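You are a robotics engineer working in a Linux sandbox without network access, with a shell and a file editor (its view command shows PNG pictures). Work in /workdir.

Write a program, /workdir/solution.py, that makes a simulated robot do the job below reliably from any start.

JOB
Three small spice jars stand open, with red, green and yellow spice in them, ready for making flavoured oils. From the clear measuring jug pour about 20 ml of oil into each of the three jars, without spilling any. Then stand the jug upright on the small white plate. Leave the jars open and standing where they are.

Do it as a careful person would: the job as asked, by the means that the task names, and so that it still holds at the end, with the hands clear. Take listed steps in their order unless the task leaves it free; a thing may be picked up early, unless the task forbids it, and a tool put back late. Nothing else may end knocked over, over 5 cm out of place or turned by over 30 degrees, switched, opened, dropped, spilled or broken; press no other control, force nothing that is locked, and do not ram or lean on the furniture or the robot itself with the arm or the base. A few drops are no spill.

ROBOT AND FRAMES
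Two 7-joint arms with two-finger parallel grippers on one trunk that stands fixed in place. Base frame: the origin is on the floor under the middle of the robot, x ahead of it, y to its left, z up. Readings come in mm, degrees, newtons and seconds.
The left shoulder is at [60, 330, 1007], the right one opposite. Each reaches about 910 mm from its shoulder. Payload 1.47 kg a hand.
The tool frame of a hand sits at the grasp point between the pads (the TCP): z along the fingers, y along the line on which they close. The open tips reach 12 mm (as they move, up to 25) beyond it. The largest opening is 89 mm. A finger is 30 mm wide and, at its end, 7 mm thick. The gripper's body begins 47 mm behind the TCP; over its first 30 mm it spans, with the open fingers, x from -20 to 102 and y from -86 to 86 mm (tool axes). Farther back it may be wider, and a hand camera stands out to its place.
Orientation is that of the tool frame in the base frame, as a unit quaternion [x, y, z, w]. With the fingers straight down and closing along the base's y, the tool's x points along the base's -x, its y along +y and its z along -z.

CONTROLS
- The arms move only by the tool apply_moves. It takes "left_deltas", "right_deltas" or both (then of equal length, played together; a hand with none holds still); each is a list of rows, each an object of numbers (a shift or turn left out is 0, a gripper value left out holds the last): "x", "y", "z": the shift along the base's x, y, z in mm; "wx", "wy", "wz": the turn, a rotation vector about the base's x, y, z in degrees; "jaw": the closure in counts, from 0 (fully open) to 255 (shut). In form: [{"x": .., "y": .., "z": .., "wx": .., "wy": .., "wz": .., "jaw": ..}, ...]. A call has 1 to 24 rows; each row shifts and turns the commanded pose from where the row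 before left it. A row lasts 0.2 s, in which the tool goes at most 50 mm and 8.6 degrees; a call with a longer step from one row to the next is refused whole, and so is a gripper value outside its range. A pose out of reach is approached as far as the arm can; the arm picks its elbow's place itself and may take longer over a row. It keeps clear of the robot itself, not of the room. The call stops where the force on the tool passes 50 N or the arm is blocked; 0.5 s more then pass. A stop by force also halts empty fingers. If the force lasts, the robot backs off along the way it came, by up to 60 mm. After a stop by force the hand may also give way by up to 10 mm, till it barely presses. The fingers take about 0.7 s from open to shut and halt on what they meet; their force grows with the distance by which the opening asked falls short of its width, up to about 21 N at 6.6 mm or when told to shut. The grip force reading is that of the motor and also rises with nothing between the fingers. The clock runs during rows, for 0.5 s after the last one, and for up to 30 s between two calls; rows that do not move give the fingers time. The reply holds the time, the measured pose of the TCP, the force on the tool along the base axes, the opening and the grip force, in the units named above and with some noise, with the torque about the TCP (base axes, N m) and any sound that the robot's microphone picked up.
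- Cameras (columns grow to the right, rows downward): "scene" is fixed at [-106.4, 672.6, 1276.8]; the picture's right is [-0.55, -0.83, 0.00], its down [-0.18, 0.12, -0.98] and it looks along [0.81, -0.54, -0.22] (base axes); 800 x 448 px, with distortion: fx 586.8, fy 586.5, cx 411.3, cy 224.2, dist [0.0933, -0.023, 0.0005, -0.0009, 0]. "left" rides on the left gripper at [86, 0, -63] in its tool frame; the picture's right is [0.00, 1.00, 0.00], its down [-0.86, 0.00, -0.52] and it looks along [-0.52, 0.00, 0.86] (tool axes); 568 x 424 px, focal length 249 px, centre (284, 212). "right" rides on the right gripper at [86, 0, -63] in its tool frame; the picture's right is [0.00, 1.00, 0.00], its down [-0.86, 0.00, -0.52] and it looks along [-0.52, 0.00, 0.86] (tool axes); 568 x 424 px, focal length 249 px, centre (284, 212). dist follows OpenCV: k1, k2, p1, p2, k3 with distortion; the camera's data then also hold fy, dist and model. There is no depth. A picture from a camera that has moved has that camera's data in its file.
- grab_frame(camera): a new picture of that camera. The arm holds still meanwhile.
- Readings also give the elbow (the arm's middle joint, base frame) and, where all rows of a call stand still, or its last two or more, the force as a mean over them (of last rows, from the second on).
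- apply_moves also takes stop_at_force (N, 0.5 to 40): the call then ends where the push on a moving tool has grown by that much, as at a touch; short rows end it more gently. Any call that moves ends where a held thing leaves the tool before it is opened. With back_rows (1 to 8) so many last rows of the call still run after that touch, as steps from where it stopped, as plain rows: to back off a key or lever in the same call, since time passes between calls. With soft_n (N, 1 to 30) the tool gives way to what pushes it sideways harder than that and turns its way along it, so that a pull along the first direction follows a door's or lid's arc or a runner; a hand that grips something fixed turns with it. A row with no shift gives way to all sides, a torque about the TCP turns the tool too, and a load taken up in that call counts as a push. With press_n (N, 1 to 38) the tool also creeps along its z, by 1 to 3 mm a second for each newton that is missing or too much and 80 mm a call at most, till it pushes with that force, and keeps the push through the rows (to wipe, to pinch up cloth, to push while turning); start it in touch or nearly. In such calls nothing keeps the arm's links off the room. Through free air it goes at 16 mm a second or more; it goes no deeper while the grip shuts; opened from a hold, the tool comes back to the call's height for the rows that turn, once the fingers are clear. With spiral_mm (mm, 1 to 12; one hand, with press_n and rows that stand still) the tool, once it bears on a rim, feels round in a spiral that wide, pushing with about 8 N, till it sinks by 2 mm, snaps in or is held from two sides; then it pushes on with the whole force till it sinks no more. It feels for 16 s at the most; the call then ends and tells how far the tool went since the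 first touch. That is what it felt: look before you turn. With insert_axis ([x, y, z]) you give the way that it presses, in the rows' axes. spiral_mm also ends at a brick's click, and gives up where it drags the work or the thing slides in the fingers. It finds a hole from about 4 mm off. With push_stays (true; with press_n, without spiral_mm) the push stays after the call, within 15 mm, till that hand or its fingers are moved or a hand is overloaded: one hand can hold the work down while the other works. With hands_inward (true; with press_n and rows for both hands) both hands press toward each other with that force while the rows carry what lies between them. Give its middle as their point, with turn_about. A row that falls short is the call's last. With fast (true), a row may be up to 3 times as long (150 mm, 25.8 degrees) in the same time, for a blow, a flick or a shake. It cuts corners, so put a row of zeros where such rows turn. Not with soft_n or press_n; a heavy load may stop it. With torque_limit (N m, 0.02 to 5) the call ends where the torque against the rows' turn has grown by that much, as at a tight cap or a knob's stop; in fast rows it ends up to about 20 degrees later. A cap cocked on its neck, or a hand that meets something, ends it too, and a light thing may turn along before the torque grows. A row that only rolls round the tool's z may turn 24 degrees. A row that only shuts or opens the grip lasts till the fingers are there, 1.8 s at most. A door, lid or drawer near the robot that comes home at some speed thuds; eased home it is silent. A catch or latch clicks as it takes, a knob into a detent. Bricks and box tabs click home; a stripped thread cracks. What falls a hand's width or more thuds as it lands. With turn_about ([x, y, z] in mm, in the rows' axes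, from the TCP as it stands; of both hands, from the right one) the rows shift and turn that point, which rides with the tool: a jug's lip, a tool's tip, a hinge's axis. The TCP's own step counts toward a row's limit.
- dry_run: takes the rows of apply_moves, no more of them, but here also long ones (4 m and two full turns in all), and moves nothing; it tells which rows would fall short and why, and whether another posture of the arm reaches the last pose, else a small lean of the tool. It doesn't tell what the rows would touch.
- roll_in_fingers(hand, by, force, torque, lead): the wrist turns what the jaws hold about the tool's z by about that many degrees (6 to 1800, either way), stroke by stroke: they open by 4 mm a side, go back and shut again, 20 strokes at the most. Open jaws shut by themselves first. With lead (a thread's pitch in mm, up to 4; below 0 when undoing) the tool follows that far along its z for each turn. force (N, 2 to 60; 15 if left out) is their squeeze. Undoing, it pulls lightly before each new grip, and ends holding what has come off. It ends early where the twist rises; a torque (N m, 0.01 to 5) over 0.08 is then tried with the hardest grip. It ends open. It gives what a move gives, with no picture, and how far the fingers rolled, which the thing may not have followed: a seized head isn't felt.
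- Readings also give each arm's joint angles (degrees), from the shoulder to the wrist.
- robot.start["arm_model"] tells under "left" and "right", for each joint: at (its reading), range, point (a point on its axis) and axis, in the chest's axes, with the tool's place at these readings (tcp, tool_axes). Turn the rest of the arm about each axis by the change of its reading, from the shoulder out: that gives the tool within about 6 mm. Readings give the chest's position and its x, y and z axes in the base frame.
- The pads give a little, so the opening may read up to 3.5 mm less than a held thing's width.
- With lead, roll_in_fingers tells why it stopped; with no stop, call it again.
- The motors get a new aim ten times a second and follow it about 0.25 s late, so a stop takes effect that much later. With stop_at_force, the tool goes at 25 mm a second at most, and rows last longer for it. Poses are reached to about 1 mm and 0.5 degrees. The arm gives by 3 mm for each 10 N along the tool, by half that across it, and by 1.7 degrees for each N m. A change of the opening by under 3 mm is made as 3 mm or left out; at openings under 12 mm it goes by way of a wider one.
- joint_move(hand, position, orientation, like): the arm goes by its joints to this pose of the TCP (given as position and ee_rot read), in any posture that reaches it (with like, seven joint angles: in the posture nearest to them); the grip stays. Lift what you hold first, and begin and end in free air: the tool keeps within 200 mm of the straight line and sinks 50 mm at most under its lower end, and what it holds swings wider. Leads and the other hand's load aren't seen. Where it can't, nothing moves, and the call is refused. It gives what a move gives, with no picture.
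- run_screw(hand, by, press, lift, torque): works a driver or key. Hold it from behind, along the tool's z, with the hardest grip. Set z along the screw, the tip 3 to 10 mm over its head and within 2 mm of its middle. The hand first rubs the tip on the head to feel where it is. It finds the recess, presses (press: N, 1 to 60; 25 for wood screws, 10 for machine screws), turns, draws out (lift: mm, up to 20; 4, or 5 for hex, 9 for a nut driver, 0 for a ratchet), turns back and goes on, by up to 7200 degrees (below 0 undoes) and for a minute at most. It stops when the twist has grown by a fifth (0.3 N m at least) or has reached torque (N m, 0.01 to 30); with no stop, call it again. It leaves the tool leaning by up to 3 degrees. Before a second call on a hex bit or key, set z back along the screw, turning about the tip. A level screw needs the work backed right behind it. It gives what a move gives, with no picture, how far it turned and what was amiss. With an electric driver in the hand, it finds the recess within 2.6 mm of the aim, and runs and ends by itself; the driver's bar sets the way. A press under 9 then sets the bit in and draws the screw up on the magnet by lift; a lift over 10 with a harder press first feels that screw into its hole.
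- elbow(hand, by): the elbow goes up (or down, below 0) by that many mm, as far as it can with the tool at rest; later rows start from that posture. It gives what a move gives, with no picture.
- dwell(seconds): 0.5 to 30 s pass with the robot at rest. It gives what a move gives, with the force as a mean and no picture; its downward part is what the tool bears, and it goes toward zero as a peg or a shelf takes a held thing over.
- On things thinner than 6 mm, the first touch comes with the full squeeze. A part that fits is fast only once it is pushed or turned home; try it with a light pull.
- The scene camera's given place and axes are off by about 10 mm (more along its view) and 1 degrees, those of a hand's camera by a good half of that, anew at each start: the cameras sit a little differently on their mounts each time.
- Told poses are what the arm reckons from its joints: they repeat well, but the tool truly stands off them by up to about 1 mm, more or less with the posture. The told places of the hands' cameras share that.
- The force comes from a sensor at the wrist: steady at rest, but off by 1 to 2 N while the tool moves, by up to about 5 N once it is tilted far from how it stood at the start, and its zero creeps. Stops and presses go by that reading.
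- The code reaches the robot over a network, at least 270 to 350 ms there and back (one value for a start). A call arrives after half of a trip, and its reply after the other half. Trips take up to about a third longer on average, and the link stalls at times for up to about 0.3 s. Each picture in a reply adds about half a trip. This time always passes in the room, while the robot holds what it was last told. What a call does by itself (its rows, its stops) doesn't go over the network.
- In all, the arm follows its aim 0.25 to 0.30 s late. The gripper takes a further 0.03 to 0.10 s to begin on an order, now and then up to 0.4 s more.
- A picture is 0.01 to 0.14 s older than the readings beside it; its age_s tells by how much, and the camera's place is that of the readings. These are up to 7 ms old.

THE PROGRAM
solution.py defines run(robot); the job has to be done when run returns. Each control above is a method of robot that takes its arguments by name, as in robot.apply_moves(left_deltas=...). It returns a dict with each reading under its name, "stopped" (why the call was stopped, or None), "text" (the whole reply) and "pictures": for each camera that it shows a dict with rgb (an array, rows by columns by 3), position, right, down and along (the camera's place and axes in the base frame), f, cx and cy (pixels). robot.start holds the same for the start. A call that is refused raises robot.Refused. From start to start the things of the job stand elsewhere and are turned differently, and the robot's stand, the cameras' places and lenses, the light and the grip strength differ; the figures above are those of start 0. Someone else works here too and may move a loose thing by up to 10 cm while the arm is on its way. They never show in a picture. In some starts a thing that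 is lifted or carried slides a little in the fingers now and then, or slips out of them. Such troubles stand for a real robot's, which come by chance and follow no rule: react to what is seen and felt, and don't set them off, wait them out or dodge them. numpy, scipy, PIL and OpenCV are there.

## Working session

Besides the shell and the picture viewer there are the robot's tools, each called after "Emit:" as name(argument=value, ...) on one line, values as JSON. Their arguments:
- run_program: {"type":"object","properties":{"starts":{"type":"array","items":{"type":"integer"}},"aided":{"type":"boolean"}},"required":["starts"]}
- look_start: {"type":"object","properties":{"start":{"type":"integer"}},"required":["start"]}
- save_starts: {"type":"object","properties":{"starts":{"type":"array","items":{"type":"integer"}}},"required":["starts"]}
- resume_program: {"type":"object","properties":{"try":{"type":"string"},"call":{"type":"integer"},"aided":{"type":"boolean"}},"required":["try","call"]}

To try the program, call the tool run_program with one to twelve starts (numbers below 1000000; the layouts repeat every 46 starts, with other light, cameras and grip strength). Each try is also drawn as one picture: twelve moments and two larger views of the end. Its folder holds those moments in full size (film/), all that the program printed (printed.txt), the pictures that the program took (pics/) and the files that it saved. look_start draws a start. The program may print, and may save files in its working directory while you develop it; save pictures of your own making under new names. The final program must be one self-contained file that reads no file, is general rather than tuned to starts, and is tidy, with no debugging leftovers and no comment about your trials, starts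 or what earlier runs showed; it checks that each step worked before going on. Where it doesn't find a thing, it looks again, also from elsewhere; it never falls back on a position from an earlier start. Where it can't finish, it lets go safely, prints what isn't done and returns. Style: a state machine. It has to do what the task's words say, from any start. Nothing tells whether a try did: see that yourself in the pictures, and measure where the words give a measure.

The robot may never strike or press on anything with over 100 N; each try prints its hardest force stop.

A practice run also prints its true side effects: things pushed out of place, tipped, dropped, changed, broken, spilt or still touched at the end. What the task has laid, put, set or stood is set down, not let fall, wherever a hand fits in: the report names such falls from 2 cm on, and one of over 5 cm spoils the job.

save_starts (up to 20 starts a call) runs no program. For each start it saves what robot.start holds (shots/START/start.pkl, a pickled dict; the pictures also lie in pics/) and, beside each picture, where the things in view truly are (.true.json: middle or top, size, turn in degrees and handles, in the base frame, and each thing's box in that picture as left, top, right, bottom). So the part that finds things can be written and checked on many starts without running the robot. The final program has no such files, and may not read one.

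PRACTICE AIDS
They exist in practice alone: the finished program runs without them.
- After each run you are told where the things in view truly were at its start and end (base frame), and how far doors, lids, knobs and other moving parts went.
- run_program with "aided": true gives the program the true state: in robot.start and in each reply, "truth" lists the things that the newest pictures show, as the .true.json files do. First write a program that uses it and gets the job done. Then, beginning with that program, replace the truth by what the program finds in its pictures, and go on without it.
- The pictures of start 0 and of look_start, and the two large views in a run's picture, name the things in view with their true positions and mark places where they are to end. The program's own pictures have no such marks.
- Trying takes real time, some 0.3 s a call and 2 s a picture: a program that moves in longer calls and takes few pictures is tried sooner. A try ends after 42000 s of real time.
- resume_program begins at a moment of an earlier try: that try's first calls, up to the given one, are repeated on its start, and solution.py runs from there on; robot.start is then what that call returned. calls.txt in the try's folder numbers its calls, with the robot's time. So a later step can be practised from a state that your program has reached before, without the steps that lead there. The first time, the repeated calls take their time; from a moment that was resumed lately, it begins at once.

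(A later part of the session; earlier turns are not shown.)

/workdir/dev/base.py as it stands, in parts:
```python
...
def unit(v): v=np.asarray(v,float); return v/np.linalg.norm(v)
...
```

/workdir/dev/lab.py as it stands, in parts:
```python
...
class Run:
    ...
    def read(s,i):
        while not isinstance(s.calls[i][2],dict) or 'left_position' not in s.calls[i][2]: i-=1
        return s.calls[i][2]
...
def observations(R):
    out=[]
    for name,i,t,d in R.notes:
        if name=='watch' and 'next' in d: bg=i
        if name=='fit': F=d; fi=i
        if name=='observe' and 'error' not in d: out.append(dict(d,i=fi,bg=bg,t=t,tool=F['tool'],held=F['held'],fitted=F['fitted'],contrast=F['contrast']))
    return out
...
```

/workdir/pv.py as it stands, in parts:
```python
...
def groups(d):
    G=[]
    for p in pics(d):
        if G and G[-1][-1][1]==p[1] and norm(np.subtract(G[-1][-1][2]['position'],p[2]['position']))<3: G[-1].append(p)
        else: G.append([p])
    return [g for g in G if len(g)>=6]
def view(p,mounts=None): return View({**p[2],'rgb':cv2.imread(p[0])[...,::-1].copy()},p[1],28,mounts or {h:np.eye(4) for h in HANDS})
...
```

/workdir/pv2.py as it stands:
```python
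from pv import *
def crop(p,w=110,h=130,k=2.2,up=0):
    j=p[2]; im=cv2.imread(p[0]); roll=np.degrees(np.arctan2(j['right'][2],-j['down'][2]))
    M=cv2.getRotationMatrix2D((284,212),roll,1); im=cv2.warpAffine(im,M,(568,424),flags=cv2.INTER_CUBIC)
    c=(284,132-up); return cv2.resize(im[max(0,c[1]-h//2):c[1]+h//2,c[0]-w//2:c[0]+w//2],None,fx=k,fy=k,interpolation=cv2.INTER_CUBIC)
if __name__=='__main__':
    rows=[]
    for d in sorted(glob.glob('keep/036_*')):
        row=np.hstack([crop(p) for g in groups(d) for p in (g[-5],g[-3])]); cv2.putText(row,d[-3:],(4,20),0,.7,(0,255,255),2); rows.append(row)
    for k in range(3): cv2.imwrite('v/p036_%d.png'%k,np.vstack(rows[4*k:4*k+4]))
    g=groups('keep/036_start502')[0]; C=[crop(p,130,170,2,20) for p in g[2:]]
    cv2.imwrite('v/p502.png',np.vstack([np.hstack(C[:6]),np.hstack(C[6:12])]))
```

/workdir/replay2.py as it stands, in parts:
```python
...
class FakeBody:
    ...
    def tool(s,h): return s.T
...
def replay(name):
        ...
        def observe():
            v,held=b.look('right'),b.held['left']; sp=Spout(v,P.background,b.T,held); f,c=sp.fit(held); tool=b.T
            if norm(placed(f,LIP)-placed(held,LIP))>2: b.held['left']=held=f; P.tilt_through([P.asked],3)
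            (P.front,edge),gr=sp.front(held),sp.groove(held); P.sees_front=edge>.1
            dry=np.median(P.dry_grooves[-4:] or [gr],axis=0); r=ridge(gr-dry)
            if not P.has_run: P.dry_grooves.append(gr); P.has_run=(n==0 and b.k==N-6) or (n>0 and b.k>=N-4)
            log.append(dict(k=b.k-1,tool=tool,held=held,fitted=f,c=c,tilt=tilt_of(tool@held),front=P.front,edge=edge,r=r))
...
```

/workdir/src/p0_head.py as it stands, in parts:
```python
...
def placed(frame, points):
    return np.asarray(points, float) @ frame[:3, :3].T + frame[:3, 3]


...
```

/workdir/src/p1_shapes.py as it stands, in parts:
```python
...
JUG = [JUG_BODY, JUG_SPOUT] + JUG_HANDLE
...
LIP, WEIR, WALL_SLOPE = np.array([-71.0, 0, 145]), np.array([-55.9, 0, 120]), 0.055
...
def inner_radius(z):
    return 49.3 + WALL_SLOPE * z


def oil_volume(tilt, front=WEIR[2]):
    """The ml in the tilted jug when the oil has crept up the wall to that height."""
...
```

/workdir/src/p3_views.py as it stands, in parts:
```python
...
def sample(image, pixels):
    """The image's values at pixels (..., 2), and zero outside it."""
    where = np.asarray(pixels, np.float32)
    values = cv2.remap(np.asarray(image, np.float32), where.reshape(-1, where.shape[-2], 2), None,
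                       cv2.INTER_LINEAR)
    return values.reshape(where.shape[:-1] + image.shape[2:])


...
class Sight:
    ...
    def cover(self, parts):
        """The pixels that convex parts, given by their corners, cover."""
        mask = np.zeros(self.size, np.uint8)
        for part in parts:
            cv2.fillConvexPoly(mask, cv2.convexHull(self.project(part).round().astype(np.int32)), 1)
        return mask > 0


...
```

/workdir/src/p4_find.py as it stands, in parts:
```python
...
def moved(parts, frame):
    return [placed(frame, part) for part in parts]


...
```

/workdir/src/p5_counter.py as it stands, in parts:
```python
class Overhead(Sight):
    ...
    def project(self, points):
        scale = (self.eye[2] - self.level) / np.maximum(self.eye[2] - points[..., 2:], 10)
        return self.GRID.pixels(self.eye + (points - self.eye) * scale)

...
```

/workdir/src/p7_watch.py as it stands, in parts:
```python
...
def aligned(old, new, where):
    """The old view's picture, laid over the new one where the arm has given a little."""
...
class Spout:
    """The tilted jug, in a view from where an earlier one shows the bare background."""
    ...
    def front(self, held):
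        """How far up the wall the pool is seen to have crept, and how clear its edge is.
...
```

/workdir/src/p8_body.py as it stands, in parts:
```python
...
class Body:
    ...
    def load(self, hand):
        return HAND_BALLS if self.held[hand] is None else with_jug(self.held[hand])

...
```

```bash
cd /workdir; cat > t49.py <<'E'
exec(open('dev/lab.py').read())
for d in sorted(glob.glob('runs/03[34]_*')):
    try: R=Run(d)
    except Exception as e: continue
    O=observations(R)
    if not O: continue
    O=[o for o in O if o['bg']==O[0]['bg']]
    k=[i for i,o in enumerate(O) if o['running']]
    if not k: print(d,'no run'); continue
    k=k[0]; on=(O[k-1]['tilt']+O[k]['tilt'])/2; V=oil_volume(on)
    print(d[5:],'on %.1f V %.0f |'%(on,V),' '.join('%.0f:%+.0f'%(o['front'],oil_volume(o['tilt'],o['front'])-V) for o in O[:k+1]))
E
python3 t49.py; grep -h -A3 MISS runs/034_*/printed.txt | head -30
```

```text
033_start0 on 66.1 V 176 | 84:-52 90:-45 98:-32 100:-33 101:-32 104:-30 103:-33 105:-34 108:-28 108:-31 110:-28 112:-24 110:-36
033_start10 on 68.4 V 147 | 59:-96 78:-64 92:-46 98:-40 102:-36 107:-27 107:-29 109:-28 110:-30
033_start12 on 68.0 V 151 | 108:+77 107:+74 107:+67 105:+51 103:+35 98:+12 84:-46 92:-36 95:-36 98:-35 102:-31 103:-30 106:-29 107:-29 107:-33 110:-30 110:-29
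033_start14 on 67.7 V 155 | 86:-25 87:-35 94:-24 97:-25 98:-25 102:-23 103:-23 104:-24 105:-26 107:-24 108:-22 112:-16 110:-23 113:-20 115:-18
033_start15 on 67.1 V 163 | 79:-56 88:-45 94:-39 96:-40 99:-40 102:-35 105:-33 106:-33 106:-37 107:-39 106:-39 108:-40
033_start17 on 66.7 V 168 | 72:-81 90:-53 93:-53 97:-48 102:-42 102:-47 104:-43 104:-47 105:-50
033_start18 on 70.3 V 125 | 67:-53 80:-37 88:-32 93:-33 99:-24 101:-25 103:-25 106:-24 105:-25 108:-24 110:-23 112:-22
033_start32 on 67.8 V 153 | 74:-63 87:-46 93:-41 98:-35 98:-40 102:-37 104:-34 107:-31 106:-37 109:-30 111:-30
runs/033_start5 no run
033_start6 on 66.8 V 167 | 61:-109 87:-61 98:-42 97:-48 104:-35 105:-37 109:-27 104:-48 105:-47
033_start8 on 68.9 V 140 | 65:-75 74:-68 89:-51 97:-44 102:-36 104:-37 108:-31 111:-26
033_start9 on 69.0 V 140 | 58:-89 76:-62 89:-48 98:-37 101:-35 99:-41 107:-32 106:-33 107:-38
034_start14 on 67.8 V 154 | 80:-41 87:-31 92:-24 96:-19 97:-21 103:-11 100:-23 104:-17 105:-17 106:-22 107:-17 110:-16 111:-14 112:-13 117:-5 117:-9 114:-21
034_start18 on 70.8 V 118 | 74:-28 76:-35 83:-27 89:-22 94:-18 96:-20 99:-17 100:-19 103:-17 105:-18 107:-16 111:-12 110:-16 110:-18 111:-19 115:-13
034_start19 on 66.3 V 173 | 71:-90 82:-69 86:-67 95:-50 97:-50 102:-40 100:-51 103:-49 109:-36 107:-45
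034_start20 on 70.1 V 127 | 71:-46 77:-40 83:-36 88:-35 91:-34 96:-32 99:-31 102:-29 103:-26 105:-28 108:-29 110:-22 111:-24
034_start21 on 69.4 V 134 | 69:-59 80:-41 86:-36 91:-30 96:-27 98:-27 101:-25 102:-28 104:-26 105:-28 107:-26 110:-19 111:-21 110:-30
034_start22 on 69.1 V 139 | 72:-56 80:-44 89:-29 93:-28 97:-22 99:-23 101:-22 103:-22 106:-19 106:-21 108:-17 110:-16 111:-16 111:-18 115:-13 113:-21
034_start24 on 67.7 V 155 | 55:-112 70:-86 86:-56 92:-52 93:-56 99:-43 104:-39 107:-35 107:-37 107:-39
034_start25 on 66.7 V 167 | 79:-62 86:-50 92:-41 95:-38 97:-39 101:-33 102:-34 104:-33 106:-31 107:-30 108:-32 112:-26 112:-26
034_start26 on 70.2 V 125 | 72:-41 77:-38 82:-37 89:-30 94:-25 97:-24 96:-32 102:-23 104:-22 106:-21 106:-24 106:-25 112:-17 111:-25
034_start27 on 68.8 V 142 | 70:-65 79:-48 86:-42 92:-36 95:-35 98:-32 100:-33 103:-30 105:-29 108:-25 109:-24 110:-25 111:-29
034_start32 on 68.0 V 152 | 71:-69 81:-53 88:-46 93:-39 96:-37 99:-37 101:-36 105:-30 109:-22 108:-32 112:-24 110:-29
034_start5 on 68.2 V 149 | 80:-41 82:-46 89:-35 92:-33 93:-39 98:-33 99:-36 101:-34 103:-35 107:-30 108:-30 111:-25 113:-21
MISS next
poured about 20 ml into the red jar
GRASP: the green jar is not where it was
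GRASP: the green jar is not where it was
--
MISS next
poured about 19 ml into the yellow jar
poured about 20 ml into the green jar
the jug stands on the plate
--
MISS next
poured about 20 ml into the green jar
the jug stands on the plate
calls 233 t 445.8 cpu 39 left ml 72
--
MISS next
poured about 18 ml into the green jar
poured about 19 ml into the yellow jar
the jug stands on the plate
--
MISS next
poured about 21 ml into the yellow jar
poured about 19 ml into the red jar
poured about 20 ml into the green jar
```

```bash
cd /workdir && python3 - <<'E'
from pv2 import *
rows=[]
for d in sorted(glob.glob('keep/034_*')):
    G=groups(d); print(d,[len(g) for g in G])
    C=[crop(g[-5],100,110,1.7) for g in G][:3]
    while len(C)<3: C.append(C[0]*0)
    row=np.hstack(C); cv2.putText(row,d[14:],(4,20),0,.7,(0,255,255),2); rows.append(row)
cv2.imwrite('v/p034.png',np.vstack([np.hstack(rows[i:i+3]) for i in range(0,12,3)]))
E
```

```text
keep/034_start14 [25, 10, 10]
keep/034_start18 [24, 10, 10]
keep/034_start19 [18, 10, 10]
keep/034_start20 [21, 10, 10]
keep/034_start21 [22, 10, 10]
keep/034_start22 [24, 10, 10]
keep/034_start24 [18, 10, 10]
keep/034_start25 [21, 10, 10]
keep/034_start26 [22, 10, 10]
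keep/034_start27 [21, 10, 10]
keep/034_start32 [20, 10, 10]
keep/034_start5 [21, 10, 10]
```

View /workdir/v/p034.png

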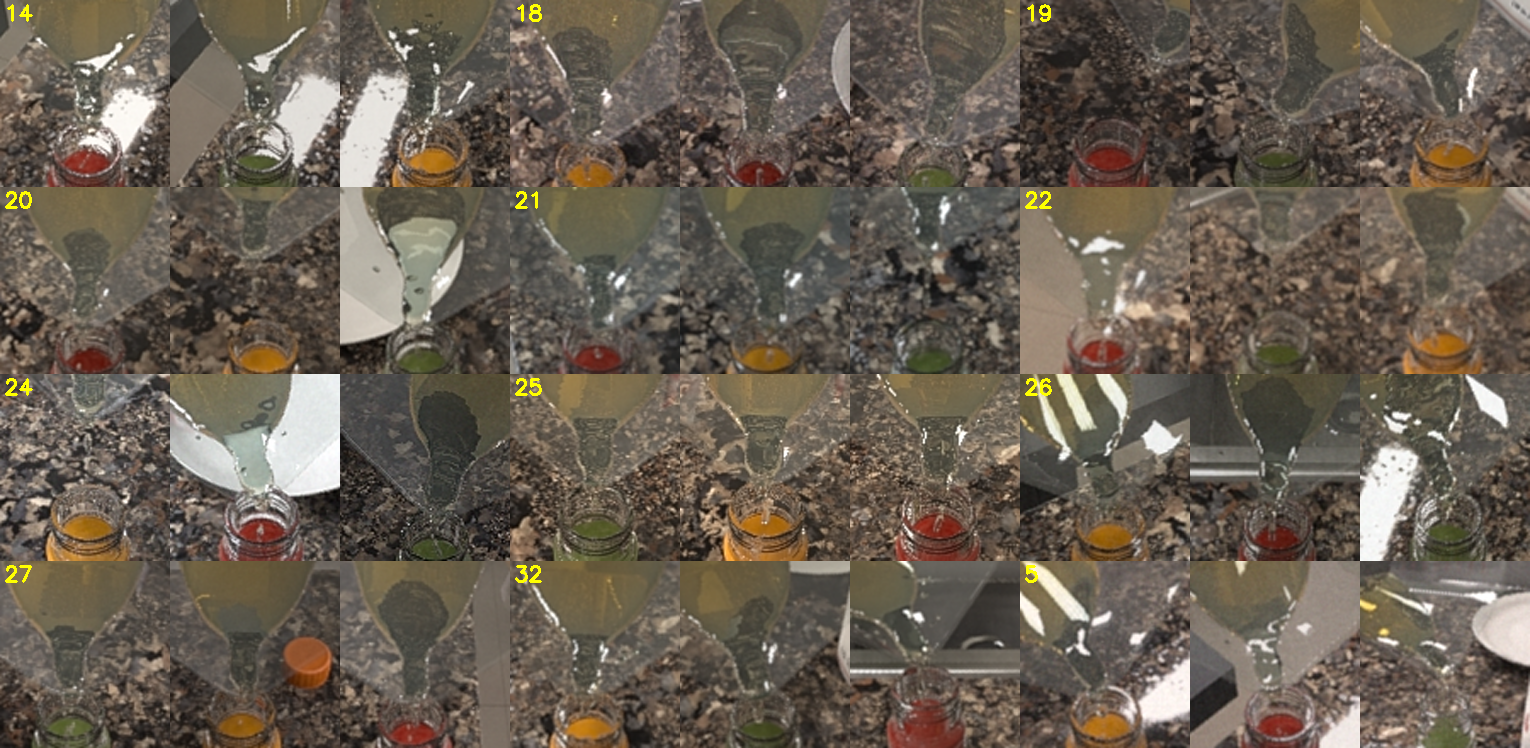

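```bash
cd /workdir && sed -i 's/b.k==N-6/b.k==N-5/' replay2.py && export OMP_NUM_THREADS=1 OPENBLAS_NUM_THREADS=1 && (ls -d keep/036_* | xargs -n 6 -P 2 python3 -W ignore replay2.py >/dev/null 2>&1); cat > mkpatch.py <<'E'
"""groove-aligned patches of all watched pours -> v/patches.pkl"""
from pv import *
def patch(v,bg,tool,held,fitted):
    s=Spout(v,bg,tool,held); jug=v.cover(moved(JUG,tool@held))
    raw=aligned(bg,v,s.clear&~jug)
    path=np.r_[np.linspace([-inner_radius(90),0,90],WEIR,30,endpoint=False),np.linspace(WEIR,LIP,30),LIP+unit(LIP-WEIR)*np.arange(1,7)[:,None]]
    px=v.project(placed(tool@fitted,path[:,None]+np.arange(-20,21)[:,None]*[0,1,0]))
    return dict(now=sample(v.rgb,px),raw=sample(raw,px),green=sample(s.green,px),front=s.front(fitted))
D={}
for d in sorted(glob.glob('keep/034_*')):
    R=Run(d); O=observations(R)
    for n,b in enumerate(sorted({o['bg'] for o in O})):
        bg=R.view(b); D[d[14:],n]=[dict(patch(R.view(o['i']),bg,o['tool'],o['held'],o['fitted']),tilt=o['tilt']) for o in O if o['bg']==b]
for f in sorted(glob.glob('v/rq_036*')):
    for n,p in enumerate(pickle.load(open(f,'rb'))):
        bg=view(p['pics'][0],p['mounts']); D[f[-7:-4],n]=[dict(patch(view(p['pics'][l['k']],p['mounts']),bg,l['tool'],l['held'],l['fitted']),tilt=l['tilt']) for l in p['log']]
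pickle.dump(D,open('v/patches.pkl','wb')); print(len(D))
E
python3 -W ignore mkpatch.py; cat > sp.py <<'E'
import pickle,sys,cv2,numpy as np
D=pickle.load(open('v/patches.pkl','rb'))
rows=[]
for a in sys.argv[1:]:
    s,n=a.split(':'); P=D[s,int(n)][-14:]; P=[P[0]]*(14-len(P))+P
    up=lambda im:cv2.resize(np.uint8(np.clip(im,0,255)),None,fx=2.6,fy=2.2,interpolation=cv2.INTER_CUBIC)
    r=np.vstack([np.hstack([up(p['now'][...,::-1]*1.3) for p in P]),np.hstack([up(np.dstack([p['green']*2500+60]*3)) for p in P])]); cv2.putText(r,a,(2,14),0,.5,(0,255,255),1); rows.append(r)
cv2.imwrite('v/sp.png',np.vstack(rows))
E
python3 sp.py 493:0 502:0 490:0 497:2
```

```text
73
```

View /workdir/v/sp.png

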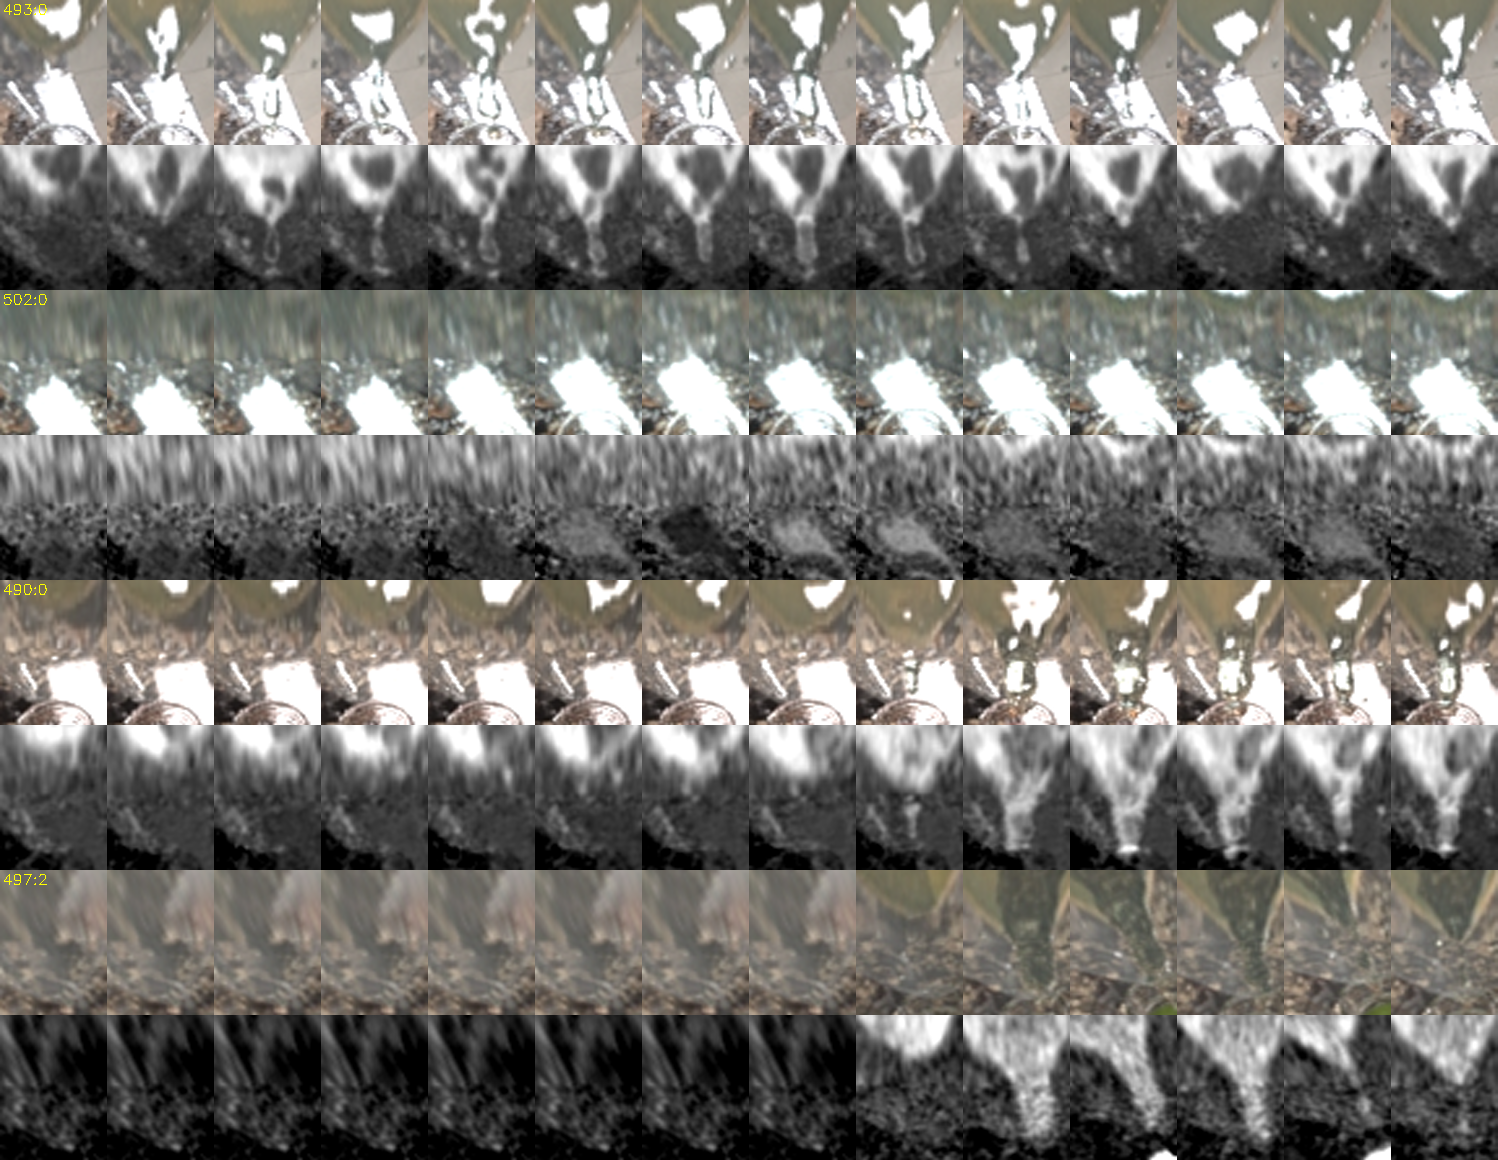

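```bash
cd /workdir; python3 - <<'E'
import pickle,numpy as np
D=pickle.load(open('v/patches.pkl','rb'))
for k in [('502',0),('493',0),('490',0),('501',0),('501',1),('14',0),('20',2),('24',1),('497',1),('498',2),('495',1),('26',2)]:
    P=D[k]; p=P[-1]
    g=p['raw'].mean(2); m=g>np.percentile(g,90)
    print(k,'bg',np.median(p['raw'][m],0).round(),'now',[tuple(np.median(q['now'][q['raw'].mean(2)>np.percentile(q['raw'].mean(2),90)],0).round().astype(int).tolist()) for q in P[-7:]])
print(sorted((int(np.percentile(P[-1]['raw'].mean(2),97)),k[0]+':%d'%k[1]) for k,P in D.items()))
E
```

```text
('502', 0) bg [252. 255. 255.] now [(230, 250, 254), (232, 252, 254), (242, 255, 255), (248, 254, 254), (241, 254, 255), (239, 254, 254), (249, 254, 254)]
('493', 0) bg [243. 245. 249.] now [(213, 222, 222), (246, 247, 248), (249, 250, 252), (226, 227, 231), (250, 252, 255), (241, 243, 247), (245, 247, 251)]
('490', 0) bg [254. 252. 251.] now [(255, 255, 255), (255, 255, 254), (255, 254, 254), (254, 254, 254), (255, 254, 254), (254, 254, 254), (246, 244, 243)]
('501', 0) bg [232. 240. 247.] now [(219, 226, 233), (227, 234, 240), (249, 253, 253), (225, 233, 240), (230, 237, 245), (235, 244, 251), (227, 234, 241)]
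('501', 1) bg [163. 149. 137.] now [(116, 107, 102), (128, 122, 114), (125, 118, 105), (118, 118, 106), (118, 113, 106), (125, 120, 113), (125, 120, 113)]
('14', 0) bg [245. 242. 236.] now [(228, 225, 220), (251, 247, 242), (252, 248, 243), (231, 228, 223), (244, 241, 235), (229, 226, 221), (220, 217, 212)]
('20', 2) bg [227. 220. 209.] now [(172, 168, 158), (223, 218, 205), (151, 152, 132), (159, 160, 140), (167, 170, 151), (164, 160, 149), (223, 218, 204)]
('24', 1) bg [252. 253. 254.] now [(155, 156, 155), (127, 127, 112), (116, 115, 95), (109, 108, 90), (115, 116, 98), (117, 118, 99), (120, 120, 102)]
('497', 1) bg [255. 255. 255.] now [(207, 206, 202), (234, 232, 231), (178, 175, 168), (241, 239, 235), (239, 238, 235), (237, 235, 231), (203, 202, 199)]
('498', 2) bg [188. 182. 179.] now [(197, 192, 189), (184, 179, 176), (198, 193, 190), (212, 207, 203), (202, 197, 194), (182, 180, 176), (205, 200, 197)]
('495', 1) bg [216. 208. 196.] now [(154, 151, 141), (130, 122, 103), (112, 115, 98), (129, 131, 115), (120, 122, 106), (134, 137, 119), (134, 136, 119)]
('26', 2) bg [233. 233. 231.] now [(123, 115, 104), (222, 220, 217), (231, 229, 225), (208, 207, 204), (232, 231, 227), (207, 206, 202), (236, 235, 233)]
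[(84, '32:2'), (95, '27:1'), (105, '18:2'), (106, '21:1'), (106, '499:1'), (107, '20:1'), (107, '498:0'), (108, '497:2'), (114, '20:0'), (114, '500:2'), (115, '19:0'), (116, '24:2'), (116, '462:0'), (116, '5:0'), (118, '462:1'), (118, '499:0'), (118, '502:1'), (118, '503:1'), (119, '26:0'), (120, '19:1'), (120, '27:0'), (120, '490:1'), (121, '32:1'), (121, '493:2'), (121, '503:2'), (123, '32:0'), (125, '21:2'), (126, '22:2'), (128, '27:2'), (130, '18:1'), (130, '463:1'), (131, '19:2'), (135, '21:0'), (136, '25:1'), (136, '493:1'), (136, '495:2'), (137, '18:0'), (137, '463:0'), (138, '24:0'), (138, '501:2'), (139, '500:0'), (140, '25:0'), (143, '5:2'), (145, '462:2'), (146, '25:2'), (147, '503:0'), (147, '5:3'), (149, '22:1'), (149, '5:1'), (152, '463:2'), (157, '501:1'), (169, '26:1'), (183, '498:1'), (187, '498:2'), (190, '499:2'), (208, '495:1'), (219, '20:2'), (226, '22:0'), (234, '26:2'), (235, '14:2'), (240, '501:0'), (241, '14:0'), (241, '14:1'), (244, '497:0'), (246, '493:0'), (252, '490:0'), (253, '24:1'), (253, '490:2'), (254, '495:0'), (254, '497:1'), (254, '500:1'), (254, '502:0'), (254, '502:2')]
```

```bash
cd /workdir && cat > t50.py <<'E'
import pickle,numpy as np
from scipy import ndimage
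D=pickle.load(open('v/patches.pkl','rb'))
def ridge(profile):
    profile = ndimage.uniform_filter1d(profile, 3)
    return max(np.max(profile[k:-k] - np.maximum(profile[:-2 * k], profile[2 * k:])) for k in (6, 11))
def groove(p,mode):
    g=p['green'].copy(); m=(p['now'].mean(2)>195)&(p['raw'].mean(2)>195)
    if mode==1: g[m]=0
    if mode==2 and m.any(): g[m]-=np.median(g[m])
    return np.median(g[33:56,7:34],0)
for k,P in D.items():
    if np.percentile(P[-1]['raw'].mean(2),97)<200: continue
    for mode in range(3):
        dry=[];out=[]
        for p in P:
            g=groove(p,mode); r=ridge(g-np.median(dry[-5:] or [g],0)); out.append(r)
            if r<.012: dry.append(g)
        print('%6s'%('%s:%d'%k),mode,' '.join('%3.0f'%(1000*r) for r in out[-16:]))
print()
for k,P in D.items():
    if np.percentile(P[-1]['raw'].mean(2),97)>=200: continue
    dry=[];out=[]
    for p in P:
        g=groove(p,0); r=ridge(g-np.median(dry[-5:] or [g],0)); out.append(r)
        if r<.012: dry.append(g)
    print('%6s'%('%s:%d'%k),'dry max %2.0f'%(1000*max(out[:-8 if len(out)>8 else 1])),' '.join('%3.0f'%(1000*r) for r in out[-8:]),'| front',' '.join('%3.0f'%p['front'][0] for p in P[-3:]),'min edge %.2f'%min(p['front'][1] for p in P[-8:]))
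E
python3 t50.py
```

```text
  14:0 0   1   3   1   4   0   2   0   1   6   3  35  41  44  42  45  21
  14:0 1   1   3   1   4   1   2   0   1   6   2  34  41  44  43  44  21
  14:0 2   1   3   1   4   0   2   0   1   6   2  34  40  44  43  45  21
  14:1 0   0   5  41  39  42  38  29
  14:1 1   0   5  41  40  42  38  29
  14:1 2   0   5  40  39  42  38  29
  14:2 0   0   7  41  47  34  31  10
  14:2 1   0   7  40  47  33  31  10
  14:2 2   0   7  41  46  34  30  10
  20:2 0   0   2  55  57  51  19   1
  20:2 1   0   5  58  59  54  19   4
  20:2 2   0   3  56  59  53  19   3
  22:0 0   3   2   2   2   0   1   3   2   4   5  36  43  40  35  33  32
  22:0 1   2   2   2   3   1   1   3   2   4   5  39  43  42  35  33  32
  22:0 2   2   2   2   3   1   1   3   2   4   5  38  43  42  35  34  32
  24:1 0   0   5  53  53  55  46  46
  24:1 1   0  -0  60  62  65  55  54
  24:1 2   0   3  59  59  62  53  51
  26:2 0   0   5  45  44  44  13   4
  26:2 1   0   5  45  44  44  13   4
  26:2 2   0   5  45  44  44  13   4
 490:0 0  -0   2   4   0   3   1   2   5   2   2  19  41  45  46  32  39
 490:0 1   0   2   5   0   1   1   1   1   0   1  16  42  45  47  16  37
 490:0 2  -0   2   4   0   2   1   1   2   2   3  19  41  45  46  32  40
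 490:2 0   0   1  25  30  30  33  29
 490:2 1   0   0  17  22  20  13  13
 490:2 2   0   0  23  30  29  33  29
 493:0 0   0   1   2   3  10  18  21  27  23  27  18  20  10   3   3   1
 493:0 1   0   0   2   4   2  10   3  12  12  14   9   4   4   1   4  -0
 493:0 2   1   0   2   3  10  17  18  24  22  25  16  18   6   0   2   1
 495:0 0   3  12   5   5   3   3   6   4   4   5  41  49  49  48  50  35
 495:0 1   2  12   5   5   3   3   6   4   4   4  43  50  49  48  49  34
 495:0 2   3  12   5   5   3   2   6   4   4   5  43  49  49  48  47  35
 495:1 0   0   3  40  37  38  28  13
 495:1 1   0   3  40  37  38  28  13
 495:1 2   0   3  40  37  38  28  13
 497:0 0   2   4   2   1   4   2   4   4   3   5  41  50  48  57  55  37
 497:0 1   1   4   2   1   3   1   2   3   2   6  42  51  49  58  55  38
 497:0 2   1   4   2   0   4   2   3   4   3   5  40  49  47  56  54  37
 497:1 0   0   3  44  40  48  51  47
 497:1 1   0   3  41  38  48  50  46
 497:1 2   0   3  43  39  48  51  47
 500:1 0   0   0  56  54  49  38  24
 500:1 1   0   0  56  54  51  38  24
 500:1 2   0   0  55  54  49  38  24
 501:0 0   5   2   1   5   4   1   6  10   3  10  44  48  46  47  45  42
 501:0 1   1   2   0   2   4   1   6   9   1  10  42  49  49  47  50  44
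 501:0 2   3   3   2   4   4   0   7  11   2  10  43  48  46  47  48  42
 502:0 0   0   5  15   2  31  30  16   6  15  16   3
 502:0 1   0  11   6   2   1   0   0   0   1   0   0
 502:0 2   0   5   5  -0  12   9   3   1   4   3   4
 502:2 0   0  12   0   5  -0  33   4
 502:2 1   0   2   2   2   5  30   4
 502:2 2   0  12   3  13   4  44   4

  18:0 dry max  9   2  15  41  46  39  41  37   5 | front 113 111 110 min edge 0.14
  18:1 dry max  0   0   7  47  53  24  16  24 | front 115 111 113 min edge 0.14
  18:2 dry max  0   0   0  36  46  29   3   3 | front 115 113 114 min edge 0.13
  19:0 dry max  4   1   2  43  44  45  43  41  38 | front 110 109 111 min edge 0.15
  19:1 dry max  0   0   5  48  49  50  50  51 | front 114 113 113 min edge 0.13
  19:2 dry max  0   0   0  43  40  48  40  44 | front 113 113 113 min edge 0.16
  20:0 dry max  4   1   7  42  47  48  46  50  36 | front 113 112 112 min edge 0.19
  20:1 dry max  0   0   4  43  43  37  31   4 | front 112 111 110 min edge 0.08
  21:0 dry max  8   0   4  42  49  52  43  43  46 | front 114 112 111 min edge 0.19
  21:1 dry max  0   0   2  52  52  57  31  32 | front 110 112 112 min edge 0.18
  21:2 dry max  0   0   3  44  41  38  20   2 | front 112 111 110 min edge 0.11
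  22:1 dry max  0   0  -1  37  41  39  41   3 | front 111 108 107 min edge 0.07
  22:2 dry max  0   0   3  46  41  35  27   5 | front 112 110 109 min edge 0.15
  24:0 dry max  7   9   7  33  48  45  50  41  42 | front 110 111 109 min edge 0.13
  24:2 dry max  0   0   6  44  52  40  19  36 | front 113 111 112 min edge 0.16
  25:0 dry max  3   0   1  45  47  44  45  45  48 | front 113 113 113 min edge 0.19
  25:1 dry max  0   0   2  41  44  48  44  43 | front 113 111 111 min edge 0.16
  25:2 dry max  0   0   6  52  53  45  48  28 | front 110 111 110 min edge 0.17
  26:0 dry max 14   4   2  46  51  48  45  17  21 | front 114 110 111 min edge 0.14
  26:1 dry max  0   0   2  41  33  37   9  -2 | front 109 110 106 min edge 0.13
  27:0 dry max  5   1   2  49  47  49  48  50  28 | front 113 111 111 min edge 0.20
  27:1 dry max  0   0   1  49  42  30  43  16 | front 112 112 111 min edge 0.18
  27:2 dry max  0   0   8  48  49  52  16   1 | front 116 112 109 min edge 0.18
  32:0 dry max  4   5   3  37  45  49  45  43  18 | front 113 112 112 min edge 0.14
  32:1 dry max  0   0   5  45  43  47  47  44 | front 116 113 113 min edge 0.16
  32:2 dry max  0   0  -1  37  36  29   1  18 | front 116 113 114 min edge 0.04
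   5:0 dry max 13   1   9  25  38  35  49  29  34 | front 114 112 110 min edge 0.15
   5:1 dry max  0   0 | front  77 min edge 0.03
   5:2 dry max  0   0   6  35  30  22  13  18 | front 110 110 110 min edge 0.12
   5:3 dry max  0   0  12  40  18  24  17  -5 | front 119 120 119 min edge 0.03
 462:0 dry max  5   2   7  45  48  43  49  51  44 | front 113 112 111 min edge 0.20
 462:1 dry max  0   0   2  24  43  40  40  41 | front 123 123 109 min edge 0.11
 462:2 dry max  0   0   2  36  33  38  17  10 | front 123 115 113 min edge 0.15
 463:0 dry max  9   5  16  37  41  46  45  39  38 | front 112 112 112 min edge 0.17
 463:1 dry max  0   0   4  38  41  45  37  39 | front 114 113 113 min edge 0.16
 463:2 dry max  0   0   5  48  52  49  48  29 | front 114 114 115 min edge 0.15
 490:1 dry max  0   0   2  50  44  55  34  41 | front 114 112 113 min edge 0.15
 493:1 dry max  0   0   6  50  50  43  28  10 | front 117 115 115 min edge 0.15
 493:2 dry max  0   0   1  45  46  30  14  11 | front 124 123 120 min edge 0.13
 495:2 dry max  0   0  -2  26  31   5   7   6 | front 114 115 117 min edge 0.18
 497:2 dry max  0   0   5  -0  13   5   6  14 | front 114 106 113 min edge 0.07
 498:0 dry max  3   4   5  34  40  41  43  40  35 | front 113 111 111 min edge 0.19
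 498:1 dry max  0   0   5  47  47  51  46  20 | front 115 113 111 min edge 0.17
 498:2 dry max  0   0  -1  51  54  52  60   9 | front 111 114 113 min edge 0.09
 499:0 dry max  4   1   2  29  40  47  45  49  44 | front 116 116 116 min edge 0.22
 499:1 dry max  0   0  -0  39  43  42  43  19 | front 117 116 115 min edge 0.18
 499:2 dry max  0   0  12  41   3   2  11   2 | front 113 111 112 min edge 0.06
 500:0 dry max  4   5   7  48  39  46  45  42  37 | front 112 111 111 min edge 0.21
 500:2 dry max  0   0   2  49  48  33   3   2 | front 114 114 113 min edge 0.12
 501:1 dry max  0   0   3  49  48  48  49  27 | front 116 115 114 min edge 0.17
 501:2 dry max  0   0   9  35  44  40  42   3 | front 114 114 116 min edge 0.14
 502:1 dry max  0   0   8  11   5   2   5   1 | front 104 105 105 min edge 0.16
 503:0 dry max  6   7  13  34  38  45  51  14  14 | front 114 112 112 min edge 0.21
 503:1 dry max  0   0   6  52  54  42  38   2 | front 114 113 111 min edge 0.17
 503:2 dry max  0   0   2  42  42  33   2   3 | front 114 114 113 min edge 0.10
```

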